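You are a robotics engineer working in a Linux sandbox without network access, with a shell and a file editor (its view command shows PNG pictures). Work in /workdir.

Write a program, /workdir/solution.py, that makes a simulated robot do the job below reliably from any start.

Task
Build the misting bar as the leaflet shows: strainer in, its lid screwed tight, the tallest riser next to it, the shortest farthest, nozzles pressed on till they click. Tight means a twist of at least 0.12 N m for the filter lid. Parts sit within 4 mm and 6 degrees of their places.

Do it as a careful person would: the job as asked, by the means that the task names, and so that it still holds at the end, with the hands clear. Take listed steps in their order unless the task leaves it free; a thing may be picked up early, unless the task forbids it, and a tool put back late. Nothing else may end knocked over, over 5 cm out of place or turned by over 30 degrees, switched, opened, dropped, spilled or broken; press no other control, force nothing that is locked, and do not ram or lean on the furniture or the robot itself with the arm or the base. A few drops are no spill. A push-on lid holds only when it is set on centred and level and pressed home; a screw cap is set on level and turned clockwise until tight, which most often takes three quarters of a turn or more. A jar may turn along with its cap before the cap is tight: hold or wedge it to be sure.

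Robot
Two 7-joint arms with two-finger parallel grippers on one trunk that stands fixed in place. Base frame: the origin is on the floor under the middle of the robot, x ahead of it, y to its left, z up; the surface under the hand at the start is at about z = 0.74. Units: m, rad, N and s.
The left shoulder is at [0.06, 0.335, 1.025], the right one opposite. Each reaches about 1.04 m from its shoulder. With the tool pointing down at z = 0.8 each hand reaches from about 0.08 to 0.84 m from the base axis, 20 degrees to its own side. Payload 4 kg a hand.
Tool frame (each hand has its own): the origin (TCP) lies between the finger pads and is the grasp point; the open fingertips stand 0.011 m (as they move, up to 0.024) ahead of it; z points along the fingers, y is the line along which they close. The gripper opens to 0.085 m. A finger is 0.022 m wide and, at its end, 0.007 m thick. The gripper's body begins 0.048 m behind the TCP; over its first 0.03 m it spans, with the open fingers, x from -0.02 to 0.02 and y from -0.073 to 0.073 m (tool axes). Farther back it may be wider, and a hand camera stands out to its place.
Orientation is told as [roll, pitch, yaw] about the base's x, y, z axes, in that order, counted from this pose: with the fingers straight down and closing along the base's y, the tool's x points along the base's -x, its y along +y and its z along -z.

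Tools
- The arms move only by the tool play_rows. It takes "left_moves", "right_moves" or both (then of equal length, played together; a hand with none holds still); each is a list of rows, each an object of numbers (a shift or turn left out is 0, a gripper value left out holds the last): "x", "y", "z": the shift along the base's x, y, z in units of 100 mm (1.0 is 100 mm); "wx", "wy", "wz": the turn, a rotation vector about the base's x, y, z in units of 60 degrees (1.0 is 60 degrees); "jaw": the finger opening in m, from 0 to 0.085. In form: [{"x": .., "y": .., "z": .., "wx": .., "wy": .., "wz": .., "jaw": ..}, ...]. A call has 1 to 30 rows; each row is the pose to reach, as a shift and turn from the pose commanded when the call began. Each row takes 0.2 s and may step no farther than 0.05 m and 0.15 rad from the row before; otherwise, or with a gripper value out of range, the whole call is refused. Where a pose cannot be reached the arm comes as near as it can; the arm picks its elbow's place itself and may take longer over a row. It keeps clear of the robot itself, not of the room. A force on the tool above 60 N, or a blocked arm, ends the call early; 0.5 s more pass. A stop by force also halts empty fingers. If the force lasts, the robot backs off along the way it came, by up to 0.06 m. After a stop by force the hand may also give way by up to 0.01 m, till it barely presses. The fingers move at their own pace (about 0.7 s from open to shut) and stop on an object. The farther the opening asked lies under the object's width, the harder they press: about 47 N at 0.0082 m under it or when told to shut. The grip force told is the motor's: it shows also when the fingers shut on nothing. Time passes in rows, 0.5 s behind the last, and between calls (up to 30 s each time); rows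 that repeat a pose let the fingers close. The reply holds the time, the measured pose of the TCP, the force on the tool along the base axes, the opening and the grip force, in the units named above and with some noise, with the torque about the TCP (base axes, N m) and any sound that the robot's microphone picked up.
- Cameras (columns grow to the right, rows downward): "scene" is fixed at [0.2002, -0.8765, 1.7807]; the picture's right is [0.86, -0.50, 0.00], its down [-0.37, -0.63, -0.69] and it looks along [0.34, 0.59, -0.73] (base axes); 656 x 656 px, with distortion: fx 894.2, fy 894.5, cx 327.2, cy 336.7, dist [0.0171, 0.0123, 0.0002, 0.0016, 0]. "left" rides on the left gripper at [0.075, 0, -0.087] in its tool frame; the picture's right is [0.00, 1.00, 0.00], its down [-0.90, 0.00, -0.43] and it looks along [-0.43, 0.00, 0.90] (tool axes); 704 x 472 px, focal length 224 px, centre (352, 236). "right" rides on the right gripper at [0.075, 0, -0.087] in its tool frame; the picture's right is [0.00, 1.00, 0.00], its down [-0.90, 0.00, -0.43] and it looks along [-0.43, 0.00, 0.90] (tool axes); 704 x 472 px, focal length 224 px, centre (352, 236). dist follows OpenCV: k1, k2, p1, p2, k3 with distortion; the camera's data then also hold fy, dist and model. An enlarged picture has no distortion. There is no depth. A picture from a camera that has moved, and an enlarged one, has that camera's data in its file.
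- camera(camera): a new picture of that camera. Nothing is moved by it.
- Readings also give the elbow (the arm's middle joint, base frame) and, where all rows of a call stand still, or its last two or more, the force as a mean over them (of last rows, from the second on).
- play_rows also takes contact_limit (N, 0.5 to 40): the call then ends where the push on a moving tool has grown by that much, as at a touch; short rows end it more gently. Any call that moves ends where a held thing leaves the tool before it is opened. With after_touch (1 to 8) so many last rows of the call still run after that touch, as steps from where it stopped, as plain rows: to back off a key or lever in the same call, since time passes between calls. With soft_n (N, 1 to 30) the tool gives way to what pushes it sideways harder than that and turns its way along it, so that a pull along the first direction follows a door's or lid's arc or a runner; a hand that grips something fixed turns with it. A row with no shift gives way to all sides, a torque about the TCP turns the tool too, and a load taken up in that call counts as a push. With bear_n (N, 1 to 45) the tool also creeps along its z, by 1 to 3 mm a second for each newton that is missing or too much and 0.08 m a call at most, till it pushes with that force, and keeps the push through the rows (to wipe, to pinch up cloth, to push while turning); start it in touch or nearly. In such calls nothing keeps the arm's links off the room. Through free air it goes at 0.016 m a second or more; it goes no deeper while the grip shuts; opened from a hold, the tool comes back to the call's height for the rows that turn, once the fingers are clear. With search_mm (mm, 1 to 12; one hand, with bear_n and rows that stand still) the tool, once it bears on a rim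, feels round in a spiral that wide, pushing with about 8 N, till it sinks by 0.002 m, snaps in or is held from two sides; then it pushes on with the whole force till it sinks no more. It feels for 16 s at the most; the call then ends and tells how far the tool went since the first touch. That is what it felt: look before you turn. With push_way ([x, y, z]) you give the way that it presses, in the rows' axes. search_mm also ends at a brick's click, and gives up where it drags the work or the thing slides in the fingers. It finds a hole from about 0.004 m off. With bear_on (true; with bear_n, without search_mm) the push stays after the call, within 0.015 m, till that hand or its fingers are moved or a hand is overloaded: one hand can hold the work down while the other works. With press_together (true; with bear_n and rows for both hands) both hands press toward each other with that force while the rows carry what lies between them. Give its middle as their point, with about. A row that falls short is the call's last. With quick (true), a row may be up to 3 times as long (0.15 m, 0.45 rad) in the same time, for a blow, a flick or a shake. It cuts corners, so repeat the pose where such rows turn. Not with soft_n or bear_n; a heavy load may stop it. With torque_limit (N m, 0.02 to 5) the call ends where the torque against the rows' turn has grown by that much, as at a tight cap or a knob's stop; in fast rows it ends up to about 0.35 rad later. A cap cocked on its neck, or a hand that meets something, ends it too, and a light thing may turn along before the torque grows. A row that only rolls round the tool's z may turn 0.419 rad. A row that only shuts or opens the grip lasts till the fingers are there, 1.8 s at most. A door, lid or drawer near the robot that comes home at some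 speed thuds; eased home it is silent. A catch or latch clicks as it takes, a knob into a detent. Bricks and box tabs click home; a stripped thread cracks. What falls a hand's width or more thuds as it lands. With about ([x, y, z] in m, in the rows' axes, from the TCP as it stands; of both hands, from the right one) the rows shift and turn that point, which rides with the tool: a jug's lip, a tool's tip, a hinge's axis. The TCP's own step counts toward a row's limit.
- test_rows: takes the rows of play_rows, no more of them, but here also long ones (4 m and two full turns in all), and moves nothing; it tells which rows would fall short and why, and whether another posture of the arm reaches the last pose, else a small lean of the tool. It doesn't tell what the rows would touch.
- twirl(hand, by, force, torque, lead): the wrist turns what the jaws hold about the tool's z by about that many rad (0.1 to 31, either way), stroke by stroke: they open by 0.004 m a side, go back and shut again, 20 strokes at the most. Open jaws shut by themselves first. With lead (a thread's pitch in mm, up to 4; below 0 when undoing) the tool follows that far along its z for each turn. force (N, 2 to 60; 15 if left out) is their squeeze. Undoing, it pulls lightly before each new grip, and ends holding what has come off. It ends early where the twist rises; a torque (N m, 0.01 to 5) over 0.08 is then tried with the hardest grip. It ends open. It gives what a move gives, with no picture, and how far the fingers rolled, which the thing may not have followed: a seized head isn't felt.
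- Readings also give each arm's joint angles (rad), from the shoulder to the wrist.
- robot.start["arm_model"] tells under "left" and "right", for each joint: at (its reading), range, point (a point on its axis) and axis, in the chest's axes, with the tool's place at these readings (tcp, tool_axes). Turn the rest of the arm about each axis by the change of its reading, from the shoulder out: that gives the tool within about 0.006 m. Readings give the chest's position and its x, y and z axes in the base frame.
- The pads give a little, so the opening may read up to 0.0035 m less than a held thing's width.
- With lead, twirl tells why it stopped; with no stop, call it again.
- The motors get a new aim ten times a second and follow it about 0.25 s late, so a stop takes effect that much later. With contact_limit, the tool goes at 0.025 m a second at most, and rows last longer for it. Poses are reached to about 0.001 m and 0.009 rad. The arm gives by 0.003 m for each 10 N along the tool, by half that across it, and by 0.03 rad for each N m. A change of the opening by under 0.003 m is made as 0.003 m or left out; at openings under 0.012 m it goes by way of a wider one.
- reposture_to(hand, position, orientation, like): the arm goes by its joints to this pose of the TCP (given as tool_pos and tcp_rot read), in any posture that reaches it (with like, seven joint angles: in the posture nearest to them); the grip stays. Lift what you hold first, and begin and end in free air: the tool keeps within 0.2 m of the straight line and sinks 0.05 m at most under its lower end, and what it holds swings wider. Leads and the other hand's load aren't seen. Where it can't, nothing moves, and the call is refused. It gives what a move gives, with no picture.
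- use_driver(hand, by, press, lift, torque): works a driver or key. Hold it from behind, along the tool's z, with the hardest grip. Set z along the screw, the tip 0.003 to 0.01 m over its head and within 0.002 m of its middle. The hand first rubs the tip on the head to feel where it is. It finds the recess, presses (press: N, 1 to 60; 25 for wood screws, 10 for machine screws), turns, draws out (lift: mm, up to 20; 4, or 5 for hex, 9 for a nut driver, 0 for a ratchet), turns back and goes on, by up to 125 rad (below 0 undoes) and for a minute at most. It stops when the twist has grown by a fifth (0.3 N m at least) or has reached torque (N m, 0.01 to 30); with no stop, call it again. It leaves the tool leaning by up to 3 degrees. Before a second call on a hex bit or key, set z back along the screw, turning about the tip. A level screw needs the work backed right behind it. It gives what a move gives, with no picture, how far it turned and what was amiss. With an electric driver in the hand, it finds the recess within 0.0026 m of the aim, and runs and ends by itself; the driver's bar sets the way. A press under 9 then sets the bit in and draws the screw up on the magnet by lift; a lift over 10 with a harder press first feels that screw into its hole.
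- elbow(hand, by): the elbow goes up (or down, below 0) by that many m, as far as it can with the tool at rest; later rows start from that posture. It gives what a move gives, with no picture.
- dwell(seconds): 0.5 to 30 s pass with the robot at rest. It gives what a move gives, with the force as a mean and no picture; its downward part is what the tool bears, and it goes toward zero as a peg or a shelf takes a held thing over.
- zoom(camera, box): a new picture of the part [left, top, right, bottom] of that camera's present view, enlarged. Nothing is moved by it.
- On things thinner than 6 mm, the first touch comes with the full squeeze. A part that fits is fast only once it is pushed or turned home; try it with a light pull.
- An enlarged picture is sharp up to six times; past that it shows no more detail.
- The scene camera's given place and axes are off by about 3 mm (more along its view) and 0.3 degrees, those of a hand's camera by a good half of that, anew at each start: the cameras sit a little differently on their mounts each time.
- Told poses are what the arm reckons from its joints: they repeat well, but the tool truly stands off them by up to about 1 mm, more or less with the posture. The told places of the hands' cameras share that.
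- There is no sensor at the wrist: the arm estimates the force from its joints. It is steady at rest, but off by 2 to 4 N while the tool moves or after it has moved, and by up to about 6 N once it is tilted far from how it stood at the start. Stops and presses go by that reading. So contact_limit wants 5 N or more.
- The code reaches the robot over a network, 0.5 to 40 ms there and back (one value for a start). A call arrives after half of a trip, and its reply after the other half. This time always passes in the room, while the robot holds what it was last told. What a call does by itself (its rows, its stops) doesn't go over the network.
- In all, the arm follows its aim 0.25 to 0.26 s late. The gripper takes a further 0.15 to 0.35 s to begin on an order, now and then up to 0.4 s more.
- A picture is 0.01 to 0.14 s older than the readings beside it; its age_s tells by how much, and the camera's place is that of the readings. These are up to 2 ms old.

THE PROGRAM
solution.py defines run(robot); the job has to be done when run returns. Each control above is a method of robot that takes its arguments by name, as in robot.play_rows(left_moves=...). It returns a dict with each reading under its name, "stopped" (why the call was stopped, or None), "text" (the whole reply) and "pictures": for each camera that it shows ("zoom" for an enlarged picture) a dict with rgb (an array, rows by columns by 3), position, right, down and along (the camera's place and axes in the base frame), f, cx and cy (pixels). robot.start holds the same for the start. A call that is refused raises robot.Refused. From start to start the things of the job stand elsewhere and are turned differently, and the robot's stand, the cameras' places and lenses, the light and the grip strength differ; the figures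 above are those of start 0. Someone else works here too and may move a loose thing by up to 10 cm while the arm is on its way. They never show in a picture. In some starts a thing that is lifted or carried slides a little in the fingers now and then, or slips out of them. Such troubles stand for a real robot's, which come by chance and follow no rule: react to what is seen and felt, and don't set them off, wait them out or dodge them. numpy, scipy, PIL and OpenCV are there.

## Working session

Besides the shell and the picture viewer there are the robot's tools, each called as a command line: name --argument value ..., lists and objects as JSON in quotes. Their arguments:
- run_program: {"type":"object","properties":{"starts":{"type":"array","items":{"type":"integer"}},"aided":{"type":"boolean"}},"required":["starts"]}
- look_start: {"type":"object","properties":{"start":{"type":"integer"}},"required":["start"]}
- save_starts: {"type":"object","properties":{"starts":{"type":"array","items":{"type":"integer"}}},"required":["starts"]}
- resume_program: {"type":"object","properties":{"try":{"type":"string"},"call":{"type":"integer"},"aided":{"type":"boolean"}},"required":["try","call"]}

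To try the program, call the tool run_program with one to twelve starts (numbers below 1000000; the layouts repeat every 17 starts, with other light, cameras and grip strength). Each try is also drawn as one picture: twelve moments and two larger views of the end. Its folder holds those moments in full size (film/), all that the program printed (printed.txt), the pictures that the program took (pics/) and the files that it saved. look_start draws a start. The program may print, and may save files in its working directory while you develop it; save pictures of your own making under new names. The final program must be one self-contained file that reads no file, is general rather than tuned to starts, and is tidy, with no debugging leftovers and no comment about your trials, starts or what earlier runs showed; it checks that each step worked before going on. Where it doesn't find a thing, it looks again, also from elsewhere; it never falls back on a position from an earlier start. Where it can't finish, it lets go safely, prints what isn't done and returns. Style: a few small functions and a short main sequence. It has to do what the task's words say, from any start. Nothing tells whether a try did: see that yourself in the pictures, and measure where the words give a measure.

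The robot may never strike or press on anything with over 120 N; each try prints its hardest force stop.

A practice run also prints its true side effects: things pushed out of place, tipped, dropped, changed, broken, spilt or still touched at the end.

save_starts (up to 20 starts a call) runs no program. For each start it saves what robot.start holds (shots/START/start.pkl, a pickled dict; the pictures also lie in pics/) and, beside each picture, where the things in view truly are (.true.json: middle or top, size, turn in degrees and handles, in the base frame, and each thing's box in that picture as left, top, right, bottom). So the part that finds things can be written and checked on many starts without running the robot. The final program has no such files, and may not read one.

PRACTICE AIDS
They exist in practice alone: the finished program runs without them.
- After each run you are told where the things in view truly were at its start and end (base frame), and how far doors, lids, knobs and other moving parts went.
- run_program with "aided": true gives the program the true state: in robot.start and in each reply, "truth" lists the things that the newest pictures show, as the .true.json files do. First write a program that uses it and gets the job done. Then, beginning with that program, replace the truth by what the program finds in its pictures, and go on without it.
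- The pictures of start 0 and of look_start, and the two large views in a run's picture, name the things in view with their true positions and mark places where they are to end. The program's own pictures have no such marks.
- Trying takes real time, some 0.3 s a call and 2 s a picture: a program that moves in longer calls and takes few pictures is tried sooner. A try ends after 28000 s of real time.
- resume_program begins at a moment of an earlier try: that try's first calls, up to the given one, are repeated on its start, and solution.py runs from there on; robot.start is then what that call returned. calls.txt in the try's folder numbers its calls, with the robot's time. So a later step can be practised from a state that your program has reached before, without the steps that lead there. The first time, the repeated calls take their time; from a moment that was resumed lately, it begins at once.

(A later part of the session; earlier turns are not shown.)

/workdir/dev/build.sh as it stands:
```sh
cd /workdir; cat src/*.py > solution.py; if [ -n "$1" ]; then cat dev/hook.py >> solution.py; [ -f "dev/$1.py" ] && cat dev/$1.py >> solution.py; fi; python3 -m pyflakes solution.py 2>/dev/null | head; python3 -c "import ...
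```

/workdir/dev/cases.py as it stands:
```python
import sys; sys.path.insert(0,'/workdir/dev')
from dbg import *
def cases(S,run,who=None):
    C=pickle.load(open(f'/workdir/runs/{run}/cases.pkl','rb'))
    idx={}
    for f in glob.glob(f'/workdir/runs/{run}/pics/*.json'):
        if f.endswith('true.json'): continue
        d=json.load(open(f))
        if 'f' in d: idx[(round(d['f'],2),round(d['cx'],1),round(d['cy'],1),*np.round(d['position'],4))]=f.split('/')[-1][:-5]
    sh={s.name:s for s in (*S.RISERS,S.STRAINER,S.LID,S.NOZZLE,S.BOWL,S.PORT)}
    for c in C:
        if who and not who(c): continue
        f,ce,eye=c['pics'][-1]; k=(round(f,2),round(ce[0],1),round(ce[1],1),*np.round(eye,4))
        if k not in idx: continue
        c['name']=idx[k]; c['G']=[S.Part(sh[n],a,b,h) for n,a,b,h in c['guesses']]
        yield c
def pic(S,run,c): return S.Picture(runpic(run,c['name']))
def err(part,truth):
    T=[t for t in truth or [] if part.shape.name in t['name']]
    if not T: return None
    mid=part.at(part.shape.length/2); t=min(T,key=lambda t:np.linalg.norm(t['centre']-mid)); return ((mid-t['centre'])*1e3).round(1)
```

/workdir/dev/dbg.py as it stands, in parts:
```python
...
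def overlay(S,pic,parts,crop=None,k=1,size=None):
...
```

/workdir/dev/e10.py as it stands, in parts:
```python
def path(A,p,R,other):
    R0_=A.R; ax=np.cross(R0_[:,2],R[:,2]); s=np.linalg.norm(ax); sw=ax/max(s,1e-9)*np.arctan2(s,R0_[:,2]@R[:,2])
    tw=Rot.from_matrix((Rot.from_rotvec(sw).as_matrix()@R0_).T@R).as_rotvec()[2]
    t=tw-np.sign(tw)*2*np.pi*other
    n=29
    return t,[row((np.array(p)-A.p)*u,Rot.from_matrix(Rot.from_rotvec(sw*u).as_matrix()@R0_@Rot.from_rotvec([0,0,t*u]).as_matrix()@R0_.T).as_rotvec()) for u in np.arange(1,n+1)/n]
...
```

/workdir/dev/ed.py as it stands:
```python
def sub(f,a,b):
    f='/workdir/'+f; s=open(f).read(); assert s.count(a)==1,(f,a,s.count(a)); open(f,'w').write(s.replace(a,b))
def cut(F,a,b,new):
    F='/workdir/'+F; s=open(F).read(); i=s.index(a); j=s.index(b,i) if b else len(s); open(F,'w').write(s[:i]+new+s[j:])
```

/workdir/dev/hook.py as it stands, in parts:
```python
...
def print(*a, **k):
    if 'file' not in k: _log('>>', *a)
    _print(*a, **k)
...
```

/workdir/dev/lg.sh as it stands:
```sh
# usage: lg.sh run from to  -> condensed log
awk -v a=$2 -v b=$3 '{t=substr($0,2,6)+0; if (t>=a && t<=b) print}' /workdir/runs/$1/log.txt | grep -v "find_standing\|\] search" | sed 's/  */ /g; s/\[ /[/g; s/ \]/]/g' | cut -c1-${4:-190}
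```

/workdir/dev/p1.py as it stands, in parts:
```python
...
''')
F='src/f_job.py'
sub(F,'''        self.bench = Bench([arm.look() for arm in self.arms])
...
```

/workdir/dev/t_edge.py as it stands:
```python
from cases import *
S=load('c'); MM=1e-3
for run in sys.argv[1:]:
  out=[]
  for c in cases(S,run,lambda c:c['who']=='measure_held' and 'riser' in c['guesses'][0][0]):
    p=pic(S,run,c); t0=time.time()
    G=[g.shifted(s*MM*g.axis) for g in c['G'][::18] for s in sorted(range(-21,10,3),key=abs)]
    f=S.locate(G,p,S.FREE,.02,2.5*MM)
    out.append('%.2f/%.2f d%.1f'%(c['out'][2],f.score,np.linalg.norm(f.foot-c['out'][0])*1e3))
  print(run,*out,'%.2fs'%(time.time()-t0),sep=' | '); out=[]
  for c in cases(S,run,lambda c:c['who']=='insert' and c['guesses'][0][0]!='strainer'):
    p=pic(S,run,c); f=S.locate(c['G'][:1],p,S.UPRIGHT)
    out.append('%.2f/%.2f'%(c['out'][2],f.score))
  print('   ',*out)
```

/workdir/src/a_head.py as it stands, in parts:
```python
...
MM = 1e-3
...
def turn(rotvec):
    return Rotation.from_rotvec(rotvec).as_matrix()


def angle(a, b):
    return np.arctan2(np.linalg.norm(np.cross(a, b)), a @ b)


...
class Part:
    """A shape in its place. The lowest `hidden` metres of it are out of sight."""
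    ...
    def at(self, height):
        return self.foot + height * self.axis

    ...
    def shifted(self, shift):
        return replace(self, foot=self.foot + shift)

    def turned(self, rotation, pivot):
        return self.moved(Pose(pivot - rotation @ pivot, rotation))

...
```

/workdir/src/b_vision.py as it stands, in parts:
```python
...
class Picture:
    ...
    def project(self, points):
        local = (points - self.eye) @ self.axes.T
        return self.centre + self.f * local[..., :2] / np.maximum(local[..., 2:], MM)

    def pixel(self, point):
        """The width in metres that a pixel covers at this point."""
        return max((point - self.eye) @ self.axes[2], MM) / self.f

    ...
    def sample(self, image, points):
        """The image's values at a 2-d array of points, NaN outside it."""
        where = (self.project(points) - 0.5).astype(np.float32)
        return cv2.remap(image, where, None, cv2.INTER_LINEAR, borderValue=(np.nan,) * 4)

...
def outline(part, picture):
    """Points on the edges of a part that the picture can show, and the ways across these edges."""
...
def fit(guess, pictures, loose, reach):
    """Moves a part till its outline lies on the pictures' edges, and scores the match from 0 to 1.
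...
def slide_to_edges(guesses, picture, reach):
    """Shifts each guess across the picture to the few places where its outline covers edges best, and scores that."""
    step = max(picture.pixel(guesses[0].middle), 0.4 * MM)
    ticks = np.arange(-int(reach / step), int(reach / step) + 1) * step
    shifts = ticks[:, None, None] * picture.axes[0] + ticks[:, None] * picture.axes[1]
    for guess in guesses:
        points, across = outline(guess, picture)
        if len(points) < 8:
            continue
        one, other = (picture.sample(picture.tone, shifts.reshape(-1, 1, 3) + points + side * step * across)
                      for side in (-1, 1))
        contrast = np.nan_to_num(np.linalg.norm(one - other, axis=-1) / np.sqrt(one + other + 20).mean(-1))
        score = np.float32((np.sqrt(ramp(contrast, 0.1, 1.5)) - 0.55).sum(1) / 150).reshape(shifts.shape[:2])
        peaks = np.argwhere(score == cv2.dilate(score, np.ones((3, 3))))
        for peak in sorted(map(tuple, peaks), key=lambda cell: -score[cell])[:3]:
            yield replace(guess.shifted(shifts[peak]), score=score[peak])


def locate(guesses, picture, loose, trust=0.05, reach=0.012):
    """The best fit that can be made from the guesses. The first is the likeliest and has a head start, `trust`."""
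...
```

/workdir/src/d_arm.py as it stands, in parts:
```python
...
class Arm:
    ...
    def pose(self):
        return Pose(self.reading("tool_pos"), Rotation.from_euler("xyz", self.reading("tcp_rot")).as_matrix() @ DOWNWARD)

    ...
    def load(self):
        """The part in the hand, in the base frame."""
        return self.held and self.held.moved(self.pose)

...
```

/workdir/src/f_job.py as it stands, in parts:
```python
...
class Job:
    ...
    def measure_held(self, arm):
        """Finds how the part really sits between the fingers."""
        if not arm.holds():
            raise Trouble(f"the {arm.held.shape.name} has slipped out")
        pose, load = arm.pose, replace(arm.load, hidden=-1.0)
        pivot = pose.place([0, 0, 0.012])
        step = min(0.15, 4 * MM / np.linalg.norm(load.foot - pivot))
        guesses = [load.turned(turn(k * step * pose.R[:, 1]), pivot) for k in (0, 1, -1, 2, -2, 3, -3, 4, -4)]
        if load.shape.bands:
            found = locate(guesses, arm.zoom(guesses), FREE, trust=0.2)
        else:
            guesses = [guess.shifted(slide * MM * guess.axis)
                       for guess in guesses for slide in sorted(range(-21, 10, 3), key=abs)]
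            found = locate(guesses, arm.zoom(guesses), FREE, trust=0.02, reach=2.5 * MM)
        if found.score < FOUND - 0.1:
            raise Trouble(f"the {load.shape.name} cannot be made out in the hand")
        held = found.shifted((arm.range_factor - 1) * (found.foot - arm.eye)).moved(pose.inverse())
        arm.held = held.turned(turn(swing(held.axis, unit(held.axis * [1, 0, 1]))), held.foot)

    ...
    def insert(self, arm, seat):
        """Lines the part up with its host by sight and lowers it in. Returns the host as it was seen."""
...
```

```bash
cd /workdir/dev; python3 - <<'E'
from cases import *
S=load('c'); MM=1e-3; run='025_start11'; ims=[]
for c in cases(S,run,lambda c:c['who']=='measure_held' and 'short' in c['guesses'][0][0]):
    p=pic(S,run,c); G0=c['G'][::18]; old=S.Part(G0[0].shape,*c['out'][:2])
    print('old angle to guesses',[round(np.degrees(S.angle(old.axis,g.axis)),1) for g in G0], 'top diff',(old.at(.082)-G0[0].at(.082))*1e3)
    for k,g in enumerate(G0[:5]):
        print(k,[round(float(max(r.score for r in S.slide_to_edges([g.shifted(s*MM*g.axis)],p,2.5*MM))),2) for s in range(-21,10,3)])
    print('old',[r.score for r in S.slide_to_edges([old],p,2.5*MM)])
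    G=[g.shifted(s*MM*g.axis) for g in G0 for s in sorted(range(-21,10,3),key=abs)]
    f=S.locate(G,p,S.FREE,.02,2.5*MM); ims+=[overlay(S,p,[q],crop=1.3,size=300) for q in (old,f)]
    print([round(S.fit(G0[0].shifted(s*MM*G0[0].axis),[p],S.FREE,1.5*MM).score,2) for s in range(-21,10,3)])
Image.fromarray(np.hstack(ims)).save('/tmp/a.png')
E
sh lg.sh 025_start11 316 354
```

```text
old angle to guesses [np.float64(2.5), np.float64(5.6), np.float64(3.1), np.float64(9.3), np.float64(6.5), np.float64(13.1), np.float64(10.2), np.float64(16.9), np.float64(13.9)] top diff [  0.814   2.246 -10.241]
0 [0.33, 0.39, 0.37, 0.37, 0.37, 0.36, 0.37, 0.37, 0.33, 0.27, 0.25]
1 [0.26, 0.25, 0.23, 0.2, 0.23, 0.24, 0.23, 0.22, 0.25, 0.27, 0.22]
2 [0.47, 0.45, 0.47, 0.41, 0.41, 0.35, 0.34, 0.32, 0.27, 0.27, 0.3]
3 [0.02, 0.06, 0.11, 0.15, 0.12, 0.09, 0.17, 0.21, 0.19, 0.19, 0.25]
4 [0.39, 0.41, 0.44, 0.42, 0.41, 0.4, 0.42, 0.36, 0.29, 0.29, 0.26]
old [np.float32(0.58438593), np.float32(0.38564673)]
[np.float64(0.39), np.float64(0.42), np.float64(0.52), np.float64(0.43), np.float64(0.49), np.float64(0.42), np.float64(0.4), np.float64(0.37), np.float64(0.35), np.float64(0.33), np.float64(0.38)]
old angle to guesses [np.float64(2.0), np.float64(3.7), np.float64(3.9), np.float64(6.7), np.float64(6.9), np.float64(9.9), np.float64(10.1), np.float64(13.1), np.float64(13.3)] top diff [-1.001  2.778 -0.307]
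0 [0.4, 0.42, 0.43, 0.47, 0.48, 0.47, 0.47, 0.48, 0.44, 0.43, 0.44]
1 [0.41, 0.43, 0.43, 0.44, 0.43, 0.39, 0.36, 0.36, 0.35, 0.32, 0.32]
2 [0.46, 0.48, 0.47, 0.5, 0.54, 0.54, 0.56, 0.49, 0.48, 0.39, 0.37]
3 [0.28, 0.34, 0.35, 0.37, 0.37, 0.37, 0.36, 0.36, 0.34, 0.26, 0.23]
4 [0.35, 0.4, 0.43, 0.43, 0.45, 0.45, 0.44, 0.46, 0.45, 0.43, 0.42]
old [np.float32(0.6063645), np.float32(0.6048027), np.float32(0.44108805)]
[np.float64(0.4), np.float64(0.42), np.float64(0.4), np.float64(0.38), np.float64(0.36), np.float64(0.4), np.float64(0.42), np.float64(0.43), np.float64(0.45), np.float64(0.41), np.float64(0.38)]
[316.0] sits medium riser in its port True 0.68 [678.6 -50.3 793.2] err [-2.3 0.6 4.2] tilt 0
[316.0] install short riser in its port
[321.4] fit#54 look_at nozzle 0.66 foot [746.2 -340.5 749.9] tilt 90.0 err [0.3 1.2 -0.1] tilt 90
[321.4] fit#55 look_at nozzle 0.74 foot [620. -366.9 749.9] tilt 90.0 err [-0.8 0.8 -1.1] tilt 90
[321.4] fit#56 look_at nozzle 0.80 foot [648.5 -262.9 761.9] tilt 90.0 err [-0.3 2.2 -0.1] tilt 90
[328.7] fit#57 look_again short riser 0.80 foot [620. -215.1 760.] tilt 0.1 err [-1. 0.8 4.] tilt 0
[332.5] feel short 1.2 lat [0.2 0.5] F [-0.6 0.6 1.3] 
[335.5] took True right p [616.9 -215.3 867.9] q 0.35 0.65 0.26 1.58 -0.26 0.73 0.24 F [-2.3 0.7 0.] gap 14.7 gf 43.1 elb [302. -246. 1359.] opening 30.8 tool tilt 12 beta 12
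[337.5] fit#58 measure_held short riser 0.71 foot [620.9 -136.9 836.8] tilt 2.6 err [-0.8 0.9 4.8] tilt 3
[337.5] presented heading 20 right p [617.4 -137.2 918.7] q 0.48 0.63 0.25 1.44 -0.20 0.89 0.17 F [-0.9 2.1 -0.6] gap 14.7 gf 43.0 elb [283. -221. 1365.]
[337.5] fit#59 insert port 0.86 foot [680.3 -114.8 793.7] tilt 0.0 
[339.9] fit#60 insert port 0.71 foot [680.3 -114.7 792.8] tilt 0.1 
[339.9] fit#61 measure_held short riser 0.72 foot [679.9 -114.9 850.9] tilt 1.7 err [-0.5 1.2 3.9] tilt 2
[347.1] lowered depth 22.5 lat [0.1 -0.4] F [-2.7 0.5 5.2] k 1.000
[350.0] pushed [676.3 -116.1 875.9] F [-3.1 0. 13.6] from 0.6 click False 0.1/7 0.0/9 0.0/11 0.0/13
[353.5] sits short riser in its port True 0.76 [680.2 -115.1 793.1] err [-1.8 0.8 4.1] tilt 0
[353.5] install nozzle on the tall riser
```

View /tmp/a.png

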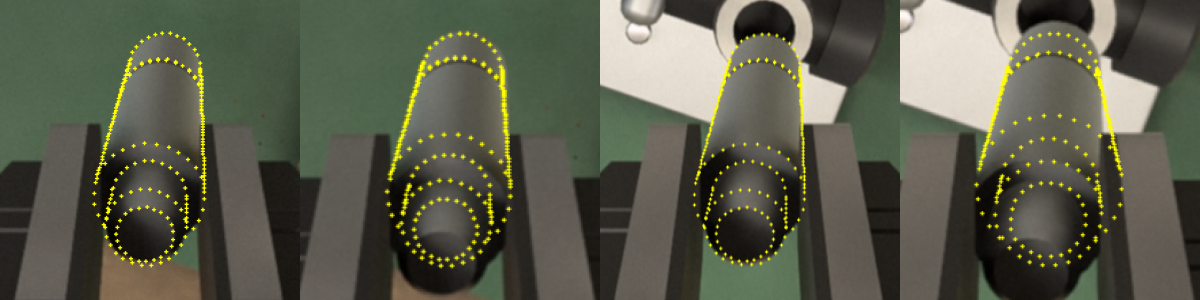

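```bash
cd /workdir; python3 - <<'E'
import sys; sys.path.insert(0,'dev')
from ed import *
sub('src/f_job.py',"""guesses = [guess.shifted(slide * MM * guess.axis)
                       for guess in guesses for slide in sorted(range(-21, 10, 3), key=abs)]""","""guesses = [guess.shifted(slide * MM * guess.axis).turned(turn(lean * np.cross(pose.R[:, 1], guess.axis)), pivot)
                       for guess, slide, lean in product(guesses, sorted(range(-20, 9, 4), key=abs), (0, 0.03, -0.03))]""")
sub('dev/t_edge.py',"G=[g.shifted(s*MM*g.axis) for g in c['G'][::18] for s in sorted(range(-21,10,3),key=abs)]","g0=c['G'][0]; piv=g0.at(g0.shape.length-.03); G=[g.shifted(s*MM*g.axis).turned(S.turn(l*np.cross(p.axes[0],g.axis)),piv) for g in c['G'][::18] for s in sorted(range(-20,9,4),key=abs) for l in (0,.03,-.03)]")
E
cd dev; python3 t_edge.py 025_start11 025_start14 025_start2 025_start9 023_start8 | grep -v "^   "
```

```text
025_start11 | 0.77/0.77 d0.0 | 0.77/0.77 d0.0 | 0.75/0.80 d15.9 | 0.74/0.81 d15.5 | 0.71/0.70 d0.0 | 0.72/0.72 d0.1 | 1.33s
025_start14 | 0.81/0.82 d0.1 | 0.82/0.82 d0.0 | 0.75/0.75 d0.0 | 0.72/0.73 d0.1 | 0.69/0.69 d0.0 | 0.65/0.64 d0.1 | 1.43s
025_start2 | 0.80/0.83 d20.5 | 0.80/0.81 d0.0 | 0.79/0.81 d16.9 | 0.80/0.81 d0.0 | 0.75/0.75 d0.0 | 0.78/0.78 d0.0 | 1.41s
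025_start9 | 0.82/0.82 d0.0 | 0.79/0.78 d0.0 | 0.80/0.84 d15.9 | 0.79/0.79 d0.0 | 0.69/0.69 d0.0 | 0.70/0.70 d0.0 | 1.43s
023_start8 | 0.76/0.77 d0.0 | 0.76/0.75 d0.0 | 0.75/0.80 d14.9 | 0.76/0.76 d0.0 | 0.63/0.61 d1.6 | 0.66/0.65 d0.0 | 1.47s
```

```bash
cd /workdir/dev; python3 - <<'E'
from cases import *
S=load('c'); MM=1e-3; ims=[]
for run,k in (('025_start11',2),('025_start2',0),('025_start9',2)):
    c=list(cases(S,run,lambda c:c['who']=='measure_held' and 'riser' in c['guesses'][0][0]))[k]
    p=pic(S,run,c); g0=c['G'][0]; old=S.Part(g0.shape,*c['out'][:2]); piv=g0.at(g0.shape.length-.03)
    G=[g.shifted(s*MM*g.axis).turned(S.turn(l*np.cross(p.axes[0],g.axis)),piv) for g in c['G'][::18] for s in sorted(range(-20,9,4),key=abs) for l in (0,.03,-.03)]
    f=S.locate(G,p,S.FREE,.02,2.5*MM); ims.append(np.hstack([overlay(S,p,[q],size=600) for q in (old,f)]))
    print((f.foot-old.foot)*1e3,np.degrees(S.angle(f.axis,old.axis)),len(S.outline(old,p)[0]),len(S.outline(f,p)[0]))
Image.fromarray(np.vstack(ims[:2])).save('/tmp/a.png')
E
```

```text
[-15.884  -0.549   0.035] 8.960658651598338 273 246
[-11.518 -16.996  -0.053] 8.926108701615934 316 285
[-15.532  -3.461  -0.427] 8.957148614718898 277 248
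```

View /tmp/a.png

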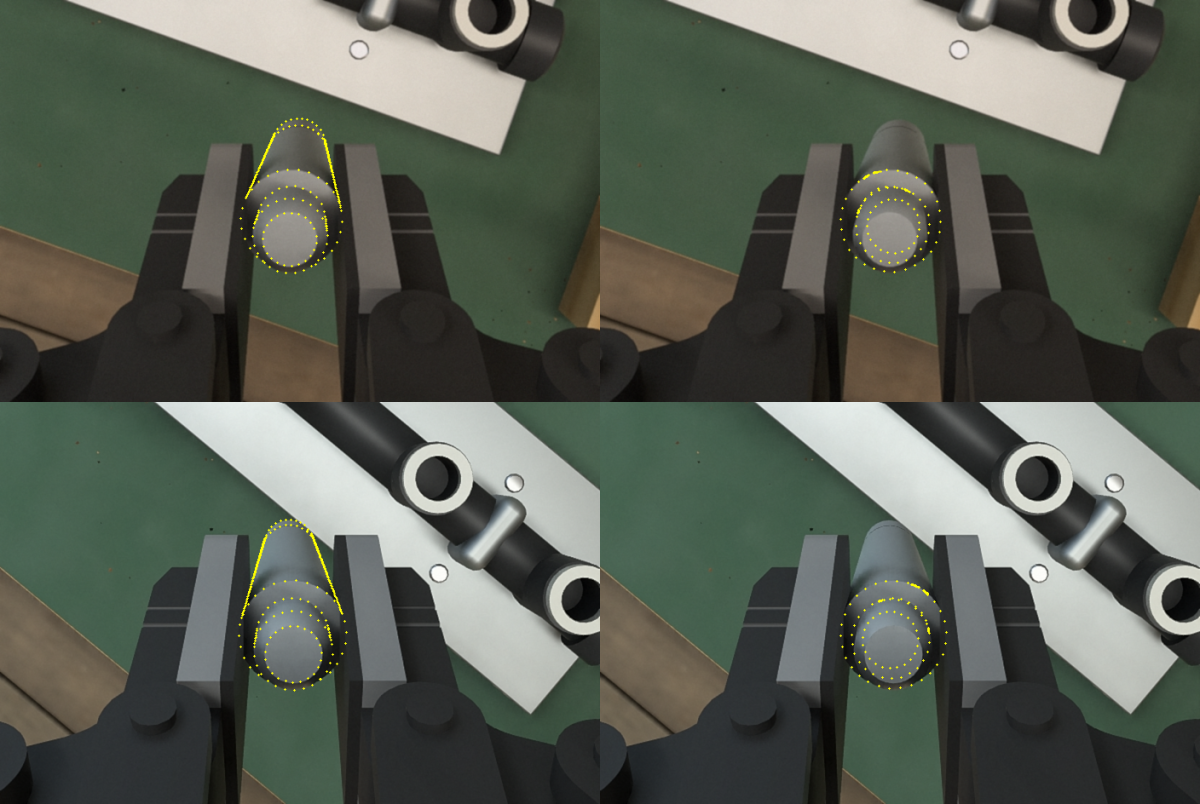

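```bash
cd /workdir; python3 - <<'E'
import sys; sys.path.insert(0,'dev')
from ed import *
sub('src/b_vision.py',"""        one, other = (picture.sample(picture.tone, shifts.reshape(-1, 1, 3) + points + side * step * across)
                      for side in (-1, 1))
""","""        cells = np.round(picture.project(points) * picture.pixel(guess.middle) / (1.5 * step))
        _, distinct = np.unique(cells, axis=0, return_index=True)
        one, other = (picture.sample(picture.tone, shifts.reshape(-1, 1, 3) + (points + side * across)[distinct])
                      for side in (-step, step))
""")
E
cd dev; python3 t_edge.py 025_start11 025_start14 025_start2 025_start9 023_start8
```

```text
025_start11 | 0.77/0.77 d0.0 | 0.77/0.77 d0.0 | 0.75/0.76 d0.0 | 0.74/0.74 d0.0 | 0.71/0.70 d0.0 | 0.72/0.72 d0.1 | 1.25s
    0.87/0.87 0.79/0.76 0.76/0.74 0.86/0.86 0.28/0.73 0.34/0.70 0.29/0.72 0.73/0.73 0.76/0.75
025_start14 | 0.81/0.81 d0.0 | 0.82/0.82 d0.0 | 0.75/0.75 d0.0 | 0.72/0.73 d0.1 | 0.69/0.69 d0.0 | 0.65/0.64 d0.1 | 1.51s
    0.79/0.80 0.83/0.82 0.87/0.87 0.89/0.88 0.81/0.80 0.80/0.76 0.81/0.80
025_start2 | 0.80/0.80 d0.0 | 0.80/0.81 d0.0 | 0.79/0.79 d0.1 | 0.80/0.81 d0.0 | 0.75/0.75 d0.0 | 0.78/0.78 d0.0 | 1.61s
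    0.83/0.83 0.83/0.80 0.80/0.79 0.79/0.78 0.79/0.77 0.79/0.76 0.78/0.77
025_start9 | 0.82/0.82 d0.0 | 0.79/0.78 d0.0 | 0.80/0.80 d0.0 | 0.79/0.79 d0.0 | 0.69/0.69 d0.0 | 0.70/0.70 d0.0 | 1.26s
    0.86/0.86 0.81/0.79 0.78/0.76 0.87/0.87 0.78/0.78 0.80/0.79 0.73/0.72
023_start8 | 0.76/0.77 d0.0 | 0.76/0.75 d0.0 | 0.75/0.74 d0.1 | 0.76/0.76 d0.0 | 0.63/0.61 d1.6 | 0.66/0.65 d0.0 | 1.45s
    0.85/0.85 0.77/0.76 0.76/0.76 0.86/0.86 0.73/0.73 0.73/0.74
```

```bash
cd /workdir; sh dev/build.sh dbg
```

```text
1447 solution.py
```

run_program --starts '[11,8,3,4,6,7]' --aided true

```text
start 11: the program ran to its end; ended at 1434 s after 1259 calls; force stops 0; side effects: none; picture: runs/026_start11/film.png
truly, at the start (base frame, m): strainer middle [0.65, 0.249, 0.778], turned -175.0 degrees; tall riser middle [0.68, -0.217, 0.827], turned -90.0 degrees; medium riser middle [0.74, -0.217, 0.812], turned -90.0 degrees; short riser middle [0.62, -0.217, 0.797], turned -90.0 degrees; filter lid middle [0.782, 0.293, 0.769], turned -69.0 degrees; mist nozzle middle [0.637, -0.274, 0.762], turned -51.0 degrees; mist nozzle middle [0.629, -0.379, 0.751], turned -144.0 degrees; mist nozzle middle [0.732, -0.343, 0.75], turned -83.0 degrees; mist manifold middle [0.68, 0.0, 0.789], turned -90.0 degrees
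truly, at the end (base frame, m): tall riser middle [0.68, 0.014, 0.86], turned -72.0 degrees; medium riser middle [0.681, -0.051, 0.845], turned -81.0 degrees; short riser middle [0.681, -0.116, 0.83], turned -85.0 degrees; filter lid middle [0.68, 0.094, 0.829], turned -85.0 degrees; mist nozzle middle [0.681, -0.051, 0.903], turned -145.0 degrees; mist nozzle middle [0.68, 0.014, 0.933], turned -134.0 degrees; mist nozzle middle [0.681, -0.116, 0.874], turned -142.0 degrees
Trying again: no tall riser is in sight
Trying again: no tall riser is in sight
Trying again: no tall riser is in sight
Trying again: no tall riser is in sight
Trying again: no tall riser is in sight
Trying again: no tall riser is in sight
Trying again: no tall riser is in sight
Giving up: 8 tries have failed
Not done: tall riser in its port, medium riser in its port, short riser in its port, nozzle on the tall riser, nozzle on the medium riser, nozzle on the short riser

start 8: the program ran to its end; ended at 630 s after 469 calls; force stops 0; side effects: none; picture: runs/026_start8/film.png
truly, at the start (base frame, m): strainer middle [0.578, 0.222, 0.778], turned 63.0 degrees; tall riser middle [0.68, -0.217, 0.827], turned -90.0 degrees; medium riser middle [0.74, -0.217, 0.812], turned -90.0 degrees; short riser middle [0.62, -0.217, 0.797], turned -90.0 degrees; filter lid middle [0.772, 0.283, 0.769], turned -99.0 degrees; mist nozzle middle [0.657, -0.312, 0.762], turned 12.0 degrees; mist nozzle middle [0.68, -0.25, 0.762], turned 4.0 degrees; mist nozzle middle [0.753, -0.323, 0.762], turned -34.0 degrees; mist manifold middle [0.68, 0.0, 0.789], turned -90.0 degrees; green potting board middle [0.67, -0.002, 0.76], turned -90.0 degrees
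truly, at the end (base frame, m): tall riser middle [0.681, 0.014, 0.86], turned -72.0 degrees; medium riser middle [0.681, -0.051, 0.845], turned -78.0 degrees; short riser middle [0.681, -0.116, 0.83], turned -82.0 degrees; filter lid middle [0.681, 0.094, 0.829], turned -113.0 degrees; mist nozzle middle [0.681, 0.014, 0.933], turned -109.0 degrees; mist nozzle middle [0.681, -0.116, 0.873], turned -142.0 degrees; mist nozzle middle [0.681, -0.051, 0.903], turned 158.0 degrees
Trying again: the strainer is not to be seen in its seat
The misting bar is built.

start 3: the program ran to its end; ended at 1510 s after 1302 calls; force stops 0; side effects: none; picture: runs/026_start3/film.png
truly, at the start (base frame, m): strainer middle [0.629, 0.275, 0.778], turned 41.0 degrees; tall riser middle [0.68, -0.217, 0.827], turned -90.0 degrees; medium riser middle [0.74, -0.217, 0.812], turned -90.0 degrees; short riser middle [0.62, -0.217, 0.797], turned -90.0 degrees; filter lid middle [0.703, 0.28, 0.769], turned 150.0 degrees; mist nozzle middle [0.596, -0.369, 0.751], turned -116.0 degrees; mist nozzle middle [0.686, -0.312, 0.762], turned -36.0 degrees; mist nozzle middle [0.784, -0.295, 0.763], turned 121.0 degrees; mist manifold middle [0.68, 0.0, 0.789], turned -90.0 degrees; green potting board middle [0.67, -0.002, 0.76], turned -90.0 degrees
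truly, at the end (base frame, m): tall riser middle [0.68, 0.014, 0.86], turned -71.0 degrees; medium riser middle [0.681, -0.05, 0.845], turned -79.0 degrees; short riser middle [0.682, -0.116, 0.83], turned -82.0 degrees; filter lid middle [0.679, 0.094, 0.829], turned 174.0 degrees; mist nozzle middle [0.681, -0.05, 0.903], turned 32.0 degrees; mist nozzle middle [0.68, 0.014, 0.933], turned 166.0 degrees; mist nozzle middle [0.682, -0.116, 0.873], turned -110.0 degrees
Trying again: the filter lid does not go in
Trying again: no medium riser is in sight
Trying again: no medium riser is in sight
Trying again: no medium riser is in sight
Trying again: no medium riser is in sight
Trying again: no medium riser is in sight
Trying again: no medium riser is in sight
Trying again: no medium riser is in sight
Giving up: 8 tries have failed
Not done: medium riser in its port, short riser in its port, nozzle on the medium riser, nozzle on the short riser

start 4: the program ran to its end; ended at 560 s after 389 calls; force stops 0; side effects: none; picture: runs/026_start4/film.png
truly, at the start (base frame, m): strainer middle [0.588, 0.21, 0.778], turned -116.0 degrees; tall riser middle [0.68, -0.217, 0.827], turned -90.0 degrees; medium riser middle [0.74, -0.217, 0.812], turned -90.0 degrees; short riser middle [0.62, -0.217, 0.797], turned -90.0 degrees; filter lid middle [0.759, 0.294, 0.769], turned -165.0 degrees; mist nozzle middle [0.586, -0.258, 0.762], turned -110.0 degrees; mist nozzle middle [0.699, -0.262, 0.762], turned -70.0 degrees; mist nozzle middle [0.776, -0.252, 0.762], turned 130.0 degrees; green potting board middle [0.67, -0.002, 0.76], turned -90.0 degrees; mist manifold middle [0.68, 0.0, 0.789], turned -90.0 degrees
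truly, at the end (base frame, m): tall riser middle [0.681, 0.014, 0.86], turned -72.0 degrees; medium riser middle [0.682, -0.051, 0.845], turned -80.0 degrees; short riser middle [0.682, -0.116, 0.83], turned -80.0 degrees; filter lid middle [0.681, 0.094, 0.829], turned 175.0 degrees; mist nozzle middle [0.682, -0.051, 0.903], turned 175.0 degrees; mist nozzle middle [0.681, 0.014, 0.934], turned -166.0 degrees; mist nozzle middle [0.682, -0.116, 0.873], turned -111.0 degrees
The misting bar is built.

start 6: the program ran to its end; ended at 640 s after 456 calls; force stops 0; side effects: none; picture: runs/026_start6/film.png
truly, at the start (base frame, m): strainer middle [0.581, 0.232, 0.778], turned -122.0 degrees; tall riser middle [0.68, -0.217, 0.827], turned -90.0 degrees; medium riser middle [0.74, -0.217, 0.812], turned -90.0 degrees; short riser middle [0.62, -0.217, 0.797], turned -90.0 degrees; filter lid middle [0.755, 0.289, 0.769], turned 32.0 degrees; mist nozzle middle [0.6, -0.279, 0.762], turned -75.0 degrees; mist nozzle middle [0.673, -0.305, 0.762], turned 127.0 degrees; mist nozzle middle [0.782, -0.373, 0.75], turned -122.0 degrees; mist manifold middle [0.68, 0.0, 0.789], turned -90.0 degrees; green potting board middle [0.67, -0.002, 0.76], turned -90.0 degrees
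truly, at the end (base frame, m): tall riser middle [0.681, 0.014, 0.86], turned -71.0 degrees; medium riser middle [0.681, -0.051, 0.845], turned -79.0 degrees; short riser middle [0.682, -0.116, 0.83], turned -82.0 degrees; filter lid middle [0.681, 0.094, 0.829], turned 17.0 degrees; mist nozzle middle [0.682, -0.116, 0.873], turned -45.0 degrees; mist nozzle middle [0.681, 0.014, 0.933], turned -155.0 degrees; mist nozzle middle [0.681, -0.051, 0.903], turned 75.0 degrees
Trying again: the right arm stopped: stopped in row 17 (right hand): the held thing left the tool; the commanded pose is now the measured one
The misting bar is built.

start 7: the program ran to its end; ended at 630 s after 456 calls; force stops 0; side effects: none; picture: runs/026_start7/film.png
truly, at the start (base frame, m): strainer middle [0.516, 0.221, 0.778], turned 121.0 degrees; tall riser middle [0.63, -0.167, 0.827], turned -90.0 degrees; medium riser middle [0.69, -0.167, 0.812], turned -90.0 degrees; short riser middle [0.57, -0.167, 0.797], turned -90.0 degrees; filter lid middle [0.707, 0.287, 0.769], turned -26.0 degrees; mist nozzle middle [0.595, -0.209, 0.762], turned -163.0 degrees; mist nozzle middle [0.655, -0.259, 0.762], turned -35.0 degrees; mist nozzle middle [0.791, -0.272, 0.75], turned -46.0 degrees; mist manifold middle [0.63, 0.05, 0.789], turned -90.0 degrees; green potting board middle [0.62, 0.048, 0.76], turned -90.0 degrees
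truly, at the end (base frame, m): tall riser middle [0.63, 0.064, 0.86], turned -74.0 degrees; medium riser middle [0.63, -0.002, 0.845], turned -74.0 degrees; short riser middle [0.631, -0.067, 0.83], turned -80.0 degrees; filter lid middle [0.63, 0.144, 0.829], turned -39.0 degrees; mist nozzle middle [0.631, -0.067, 0.873], turned -91.0 degrees; mist nozzle middle [0.63, 0.064, 0.933], turned -134.0 degrees; mist nozzle middle [0.63, -0.002, 0.903], turned 15.0 degrees
The misting bar is built.
```

```bash
cd /workdir; for s in 11 3 8 4 6 7; do echo "== $s"; grep -h " sits \|>>" runs/026_start$s/log.txt | grep -v "no .* is in sight" | sed 's/  */ /g; s/ in its port//; s/ on the / /; s/foot.*err/err/' | awk '/False/ || />>/ {print} ' | cut -c1-150 | head -14; done; echo; for s in 11 3 8 4 6 7; do grep -h " sits .*True" runs/026_start$s/log.txt | sed 's/.*sits \([a-z]*\).*True \([0-9.]*\).*/\1:\2/' | head -16| tr '\n' ' '; echo; done
```

```text
== 11
[ 594.2] sits nozzle short riser False 0.69 [ 679.1 -116.5 867.6] err [-1.8 -0.7 7.6] tilt 1
[ 603.5] sits nozzle short riser False 0.70 [ 680.6 -110.3 864.5] err [-0.3 5.8 4.5] tilt 1
[ 611.1] sits nozzle medium riser False 0.74 [678.9 -53.4 897.9] err [-2.1 -2.5 8.9] tilt 0
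[ 618.6] sits nozzle medium riser False 0.73 [680.5 -46.1 893.3] err [-0.5 5.1 4.3] tilt 0
[ 626.0] sits nozzle tall riser False 0.74 [679.1 11.8 926.5] err [-1.2 -2.3 7.5] tilt 0
[ 633.5] sits nozzle tall riser False 0.78 [679.9 18.9 923.6] err [-0.2 5.1 4.6] tilt 0
[ 640.9] sits short riser False 0.35 [ 682.9 -101.9 788.8] err [ 2.1 14.2 -0.2] tilt 0
[ 648.4] sits short riser False 0.30 [ 694.3 -119.8 786.3] err [13.6 -3.9 -2.7] tilt 0
[ 656.0] sits medium riser False 0.29 [679.1 -34.9 789.6] err [-1.7 15.8 0.6] tilt 0
[ 663.5] sits medium riser False 0.31 [697.1 -46.6 787.1] err [15.4 4. -1.9] tilt 0
[ 671.0] sits tall riser False 0.30 [679.2 13.2 790.6] err [-0.8 -0.7 1.6] tilt 0
[ 678.5] sits tall riser False 0.29 [680.3 -1.7 790.3] err [ 1.8 -15. 1.3] tilt 0
[1430.1] >> Giving up: 8 tries have failed
[1434.2] >> Not done: tall riser, medium riser in its port, short riser in its port, nozzle tall riser, nozzle on the medium riser, nozzle on the shor
== 3
[ 135.6] >> Trying again: the filter lid does not go in
[ 151.7] sits lid bowl False 0.09 [706. 65.5 814.8] err [215. -74.6 74.6] tilt 0
[ 159.1] sits lid bowl False 0.06 [654.7 123.5 824.9] err [163.8 -16.5 84.7] tilt 0
[ 668.7] sits nozzle medium riser False 0.76 [678.9 -53.1 898.9] err [-2.1 -3.3 9.9] tilt 0
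[ 678.2] sits nozzle medium riser False 0.75 [680.7 -43.1 895.6] err [-0.3 7.1 6.6] tilt 0
[ 685.7] sits medium riser False 0.31 [678.7 -38.9 790.2] err [-2.5 11.2 1.2] tilt 0
[ 694.0] sits medium riser False 0.34 [698.3 -49.1 785.7] err [17.4 0.5 -3.3] tilt 0
[ 794.9] sits nozzle short riser False 0.71 [ 680.7 -116.2 867.1] err [-1.4 -0.3 8.1] tilt 1
[ 802.4] sits nozzle short riser False 0.71 [ 682.3 -109.1 864.4] err [0.2 7. 5.4] tilt 1
[ 809.9] sits short riser False 0.33 [ 684.3 -101.1 788.9] err [ 2.4 14.7 -0.1] tilt 0
[ 818.2] sits short riser False 0.35 [ 695.8 -117.2 785.9] err [13.8 -1. -3.1] tilt 0
[1505.7] >> Giving up: 8 tries have failed
[1509.8] >> Not done: medium riser, short riser in its port, nozzle medium riser, nozzle on the short riser
== 8
[ 55.4] sits strainer in the bowl False 0.43 [681.1 93.9 794.1] err [ 0.4 -0.2 5.1] tilt 0
[ 55.4] >> Trying again: the strainer is not to be seen in its seat
[ 629.9] >> The misting bar is built.
== 4
[ 560.0] >> The misting bar is built.
== 6
[ 387.9] >> Trying again: the right arm stopped: stopped in row 17 (right hand): the held thing left the tool; the commanded pose is now the measured 
[ 396.5] sits nozzle tall riser False 0.14 [677.3 -0.7 919.7] err [172.9 -27.5 182.7] tilt 89
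[ 405.2] sits nozzle tall riser False 0.15 [690.6 3.7 917.3] err [186.6 -23.4 180.3] tilt 89
[ 639.9] >> The misting bar is built.
== 7
[ 629.6] >> The misting bar is built.

strainer:0.72 lid:0.75 tall:0.77 medium:0.68 short:0.76 nozzle:0.77 nozzle:0.78 nozzle:0.76 lid:0.59 lid:0.62 lid:0.62 lid:0.61 lid:0.60 lid:0.60 lid:0.60 lid:0.61 
strainer:0.51 strainer:0.70 lid:0.72 tall:0.77 medium:0.74 short:0.79 nozzle:0.74 nozzle:0.80 nozzle:0.78 nozzle:0.69 nozzle:0.70 lid:0.58 nozzle:0.71 lid:0.59 nozzle:0.70 lid:0.58 
strainer:0.73 lid:0.76 tall:0.77 medium:0.79 short:0.71 nozzle:0.80 nozzle:0.77 nozzle:0.77 nozzle:0.74 nozzle:0.73 nozzle:0.76 lid:0.59 
strainer:0.74 lid:0.76 tall:0.82 medium:0.77 short:0.76 nozzle:0.76 nozzle:0.75 nozzle:0.78 nozzle:0.76 nozzle:0.83 nozzle:0.79 lid:0.63 
strainer:0.49 lid:0.72 tall:0.82 medium:0.82 short:0.80 short:0.74 medium:0.75 tall:0.76 lid:0.60 nozzle:0.76 nozzle:0.77 nozzle:0.78 nozzle:0.80 nozzle:0.76 nozzle:0.78 lid:0.62 
strainer:0.78 lid:0.54 tall:0.79 medium:0.81 short:0.79 nozzle:0.77 nozzle:0.79 nozzle:0.81 nozzle:0.77 nozzle:0.82 nozzle:0.75 lid:0.59 
```

```bash
cd /workdir; sh dev/lg.sh 026_start3 50 150 170; sh dev/lg.sh 026_start3 175 215 170; echo; sh dev/lg.sh 026_start6 365 388 170
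```

```text
[55.1] lowered depth 36.7 lat [0.2 -1.2] F [-2. -0.2 7.2] k 1.000
[58.9] sits strainer in the bowl True 0.51 [680.2 93.4 796.4] err [1.8 0.2 7.4] tilt 0
[58.9] install lid on the bowl
[64.1] fit#20 look_at filter lid 0.60 foot [704.5 281.2 752.] tilt 0.0 err [1.5 1.2 -0.2] tilt 0
[64.1] fit#21 look_at nozzle 0.49 foot [685.6 -300.8 774.2] tilt 136.1 err [1.3 1.7 2.1] tilt 90
[64.1] fit#22 look_at nozzle 0.62 foot [790. -289.7 759.3] tilt 47.3 err [3.1 15.2 5.8] tilt 86
[70.5] fit#23 look_at filter lid 0.64 foot [703.5 281.1 752.] tilt 0.0 err [0.5 1.1 -0.2] tilt 0
[74.6] feel short 1.2 lat [-0.9 0.5] F [0.8 0.7 2.1] 
[78.1] took True left p [699.4 282.1 818.7] q 0.16 0.86 0.17 1.32 -0.19 0.77 0.17 F [1.2 0.7 -0.2] gap 50.8 gf 26.5 elb [376. 284. 1299.] opening 66.3 tool tilt 12 beta 1
[81.3] fit#24 measure_held filter lid 0.67 foot [621.4 112.2 863.8] tilt 1.8 err [1.5 0.6 1.6] tilt 0
[81.3] presented heading 340 left p [617.2 112.8 894.6] q 0.45 0.67 0.14 1.42 -0.11 0.84 0.06 F [1.6 0.8 -0.7] gap 50.8 gf 26.7 elb [298. 220. 1354.]
[81.3] fit#25 insert strainer 0.79 foot [680.5 93.3 791.2] tilt 0.0 err [1.5 0.3 2.2] tilt 0
[82.7] fit#26 insert strainer 0.80 foot [680.5 93.3 791.5] tilt 0.0 err [1.5 0.3 2.5] tilt 0
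[82.7] fit#27 measure_held filter lid 0.55 foot [682.2 93.8 864.8] tilt 0.7 err [2. -0.1 2.6] tilt 0
[88.3] lowered depth 0.1 lat [0.8 0.2] F [1.7 2.9 4.9] k 1.000
[91.0] fit#28 measure_held filter lid 0.57 foot [681.5 93.7 865.1] tilt 0.6 err [2.3 0.7 1.9] tilt 0
[95.9] lowered depth 0.3 lat [0.2 -0.2] F [0.3 1.4 3.9] k 1.000
[97.9] fit#29 measure_held filter lid 0.55 foot [680.4 93.7 864.1] tilt 0.3 err [1.5 0.8 1.9] tilt 1
[103.6] lowered depth 0.2 lat [1. -0.4] F [0.3 1.1 5.9] k 1.000
[106.2] fit#30 insert strainer 0.80 foot [680.5 93.3 791.5] tilt 0.0 err [2.5 0.3 2.5] tilt 0
[106.2] fit#31 measure_held filter lid 0.54 foot [680.6 93.1 864.6] tilt 0.2 err [1.5 1.1 2.4] tilt 1
[112.1] lowered depth 0.1 lat [0.7 -0.3] F [0.4 1.8 6.3] k 1.000
[113.9] fit#32 measure_held filter lid 0.60 foot [681.2 93.2 864.1] tilt 0.9 err [2. 0.3 1.9] tilt 1
[119.8] lowered depth 0.6 lat [0.9 -0.4] F [0.9 1.4 4.9] k 1.000
[121.8] fit#33 measure_held filter lid 0.58 foot [680.1 93.7 863.5] tilt 0.9 err [1.3 0.8 2.3] tilt 2
[126.9] lowered depth 0.9 lat [0.4 0.1] F [0.2 1.3 4.6] k 1.000
[128.7] fit#34 insert strainer 0.80 foot [680.5 93.3 791.5] tilt 0.0 err [2.5 0.3 2.5] tilt 0
[128.7] fit#35 measure_held filter lid 0.56 foot [680.6 94. 864.6] tilt 0.8 err [1.8 1. 2.4] tilt 2
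[134.5] lowered depth -0.5 lat [0.9 -0.] F [-2. 0.7 5.9] k 1.000
[135.6] >> Trying again: the filter lid does not go in
[135.6] set_down left
[143.9] feel short 5.9 lat [0.2 -0.3] F [0.4 0.6 0.9] stop
[146.6] confirm lid on the bowl
[177.9] feel short 1.4 lat [1.2 0.4] F [2. 1.4 1.1] 
[180.7] took True left p [491.3 141.9 808.2] q 0.26 0.61 -0.12 1.94 -0.11 0.41 0.65 F [1.4 0.6 0.9] gap 50.4 gf 26.8 elb [293. 275. 1371.] opening 66.6 tool tilt 12 beta 
[183.3] fit#43 measure_held filter lid 0.63 foot [623.1 113.1 863.4] tilt 1.9 err [1.6 0.7 1.2] tilt 0
[183.3] presented heading 340 left p [619.4 112.2 895.3] q 0.49 0.67 0.21 1.42 -0.17 0.85 0.10 F [0.2 1.1 -0.4] gap 50.4 gf 26.6 elb [295. 210. 1353.]
[183.3] fit#44 insert strainer 0.79 foot [678.9 93.5 791.3] tilt 0.0 err [0.9 0.5 2.3] tilt 0
[184.6] fit#45 insert strainer 0.79 foot [678.9 93.5 791.5] tilt 0.0 err [0.9 0.5 2.5] tilt 0
[184.6] fit#46 measure_held filter lid 0.55 foot [678.7 93.2 864.8] tilt 0.6 err [1.8 0.3 1.6] tilt 1
[189.3] lowered depth 7.1 lat [0.4 0.4] F [-1. 1.2 6.4] k 1.000
[192.8] sits lid on the bowl True 0.72 [680.2 94. 824.5] err [2.4 1. 3.3] tilt 0
[192.8] tighten
[192.8] press 
[211.2] feel short 7.6 lat [-0. -0.1] F [-0.5 0. 0.7] stop

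[367.8] fit#67 look_at nozzle 0.82 foot [595.8 -266.8 761.9] tilt 90.0 err [-4. -2.4 -0.1] tilt 90
[367.8] fit#68 look_at nozzle 0.81 foot [788.2 -382.8 749.9] tilt 90.0 err [-5.6 -2.2 -0.1] tilt 90
[367.8] fit#69 look_at nozzle 0.73 foot [680.3 -317. 761.9] tilt 90.0 err [-4.4 -2.1 -0.1] tilt 90
[375.3] fit#70 look_at nozzle 0.75 foot [596. -263. 761.9] tilt 90.0 err [-3.8 1.4 -0.1] tilt 90
[379.3] feel short 0.5 lat [-0. 0.4] F [-0.2 -0.8 1.2] 
[382.2] took True right p [597.8 -270.5 817.1] q 0.39 0.82 0.50 1.49 -0.45 0.95 -1.10 F [-0.9 0.7 0.] gap 20.4 gf 43.6 elb [348. -217. 1311.] opening 35.8 tool tilt 0 bet
[387.9] act play_rows stopped in row 17 (right hand): the held thing left the tool; the commanded pose is now the measured one right p [555.2 15.9 940.7] q 0.71 0.79 0.23
[387.9] >> Trying again: the right arm stopped: stopped in row 17 (right hand): the held thing left the tool; the commanded pose is now the measured one
```

```bash
cd /workdir; for r in runs/02[2356]_start*; do echo -n "${r#runs/}: "; awk '/\] install/{n=$0; sub(/.*install /,"",n); split(n,w," "); printf " | %s", substr(w[1],1,3)} /lowered depth/{s=$0; sub(/.*depth /,"",s); split(s,w," "); printf " %s", w[1]}' $r/log.txt | cut -c1-200; echo; done | grep -v '^$'; grep -h "pushed.*click" runs/026_start*/log.txt | awk '{ if (NF>22) print }' | sed 's/.*click/click/' | cut -c1-170 | head -24
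```

```text
022_start0:  | str 36.4 | lid 6.3 | tal 21.8 | med 22.2 | sho 23.2 | noz -0.3 4.4 | noz 0.0 5.3 | noz 0.3 3.7
022_start1:  | str 34.3 | lid 7.0 | tal 22.4 | med 22.8 | sho 23.3 | noz -0.9 6.4 | noz -0.5 5.1 | noz -0.7 5.3
022_start5:  | str 36.1 | lid 6.4 | tal 21.0 | med 21.5 | sho 23.3 | noz -1.0 6.2 | noz -1.7 4.2 | noz -1.1 3.4
022_start9:  | str | str 13.8 13.8 36.3 | lid 5.3 | tal 22.4 | med 13.3 | sho 16.5 | noz -0.9 7.2 | noz -0.0 2.3 | noz 29.3 26.7 | noz | noz | noz
023_start11:  | str 35.6 | lid 6.9 | tal 20.3 | med 20.9 | sho 22.1 | noz -0.9 4.4 | noz -0.8 4.9 | med | med | med | med | med
023_start14:  | str 37.4 | lid 6.0 | tal | tal | tal | tal | tal | tal
023_start2:  | str 35.9 | lid -1.0 6.4 | tal 17.4 16.9 17.7 18.2 17.9 -6.5 0.2 | tal | tal | tal | tal | tal
023_start8:  | str 36.8 | lid 5.0 | tal 22.1 | med 23.1 | sho 24.8 | noz -0.8 4.7 | noz | noz -0.8 4.1 | noz | noz | noz | noz | noz | noz
025_start11:  | str 35.8 | lid 6.0 | tal 23.1 | med 22.5 | sho 22.5 | noz | noz | noz | noz | noz | noz | noz | noz -0.7 3.5 | noz | noz -0.8 6.3 | noz | noz | noz | noz | noz | noz | noz | noz
025_start14:  | str 0.7 0.1 36.7 | lid 6.8 | tal 24.5 | med 23.8 | sho 24.1 | noz -0.7 6.0 | noz 1.1 4.7 | noz -0.5 4.3
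025_start2:  | str 36.0 | lid 6.5 | tal 21.8 | med 20.1 | sho 22.2 | noz 0.0 3.9 | noz -0.8 4.8 | noz | noz 0.2 4.7
025_start9:  | str 36.5 | lid -0.2 6.3 | tal 23.1 | med 21.9 | sho 25.2 | noz -0.5 7.5 | noz -3.5 4.5 | noz | noz -0.7 4.3
026_start11:  | str 36.4 | lid 6.4 | tal 20.9 | med 20.2 | sho 24.6 | noz -0.4 5.7 | noz 0.3 5.0 | noz 0.8 6.9 | tal | tal | tal | tal | tal | tal | tal
026_start3:  | str 36.7 | lid 0.1 0.3 0.2 0.1 0.6 0.9 -0.5 | lid 7.1 | tal 22.6 | med 21.3 | sho 23.1 | noz -0.9 6.2 | noz -0.7 6.2 | noz -0.1 6.0 | med | med | med | med | med | med | med
026_start4:  | str 36.0 | lid 5.2 | tal 23.2 | med 23.3 | sho 21.7 | noz 0.1 6.3 | noz -0.9 7.6 | noz -1.6 5.5
026_start6:  | str 37.3 | lid 5.9 | tal 16.1 | med 25.7 | sho 23.5 | noz | noz -1.1 4.3 | noz -2.7 5.3 | noz -0.4 4.6
026_start7:  | str 36.7 | lid 1.5 1.8 1.1 1.4 7.4 | tal 21.3 | med 26.0 | sho 24.6 | noz -1.5 5.8 | noz -2.4 4.2 | noz -1.0 6.2
026_start8:  | str 37.0 | lid 1.0 0.6 6.4 | tal 21.4 | med 21.6 | sho 25.7 | noz -1.2 5.2 | noz -1.1 4.5 | noz 0.0 3.7
click True 0.1/6 0.2/8 0.2/10 0.6/11 1.1/13 1.8/16 1.6/17 1.8/19 2.3/20 2.6/22 6.5/20
click False 0.0/8 1.1/10 1.2/12 1.7/14 1.8/17 2.0/19 2.5/22 2.5/24 3.3/26 3.4/28
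click True -0.1/4 0.2/6 0.2/9 0.3/12 0.5/15 0.5/17 0.5/20 0.6/22 0.6/25 0.6/27 0.4/30 0.8/32 1.0/35 4.8/32
click True 0.2/7 0.5/9 0.7/11 0.9/12 1.3/14 1.8/17 1.8/18 5.4/17
click True 0.1/9 0.2/12 0.7/14 1.0/16 1.5/19 1.9/22 2.2/23 2.5/25 6.2/23
click True 0.2/7 0.4/10 0.5/12 1.0/14 1.5/16 2.0/18 3.1/19 5.6/18
click True 0.0/8 0.7/9 1.3/12 1.6/12 1.9/15 2.3/18 2.9/20 3.2/22 7.4/21
click True 0.3/8 0.7/10 1.5/10 1.9/12 2.1/15 2.4/16 2.5/18 3.0/20 3.1/21 3.3/23 3.7/26 4.4/27 8.0/24
click True 0.3/6 1.3/8 1.6/11 1.8/13 2.1/16 2.4/18 3.1/20 3.5/22 7.6/21
click True 0.4/9 1.5/11 1.7/14 2.0/15 2.4/18 2.7/20 3.6/23 3.7/25 7.8/22
click True 0.2/8 0.5/9 1.1/10 2.0/12 2.3/13 2.6/15 2.8/17 3.1/19 3.3/20 3.8/23 4.4/25 4.4/27 8.4/25
click True 0.1/8 1.0/11 1.5/13 1.7/14 2.2/14 2.7/19 3.0/20 3.5/24 7.4/19
click False 0.1/8 0.4/10 0.8/15 1.7/14 2.0/15 2.3/20 2.6/19 3.0/22 3.1/26 3.6/28 3.8/29
click True 0.3/2 0.2/6 0.6/9 0.6/13 0.7/15 0.6/16 0.8/20 0.8/23 0.9/26 0.8/28 1.0/28 5.4/28
click False 0.2/7 0.5/10 0.9/10 1.9/12 2.1/13 2.7/17 2.9/20 3.2/22 3.7/26 3.8/28
click True 0.2/3 0.2/4 0.4/8 0.4/10 0.5/12 0.6/16 0.6/19 0.7/22 0.6/24 0.8/26 5.0/24
```

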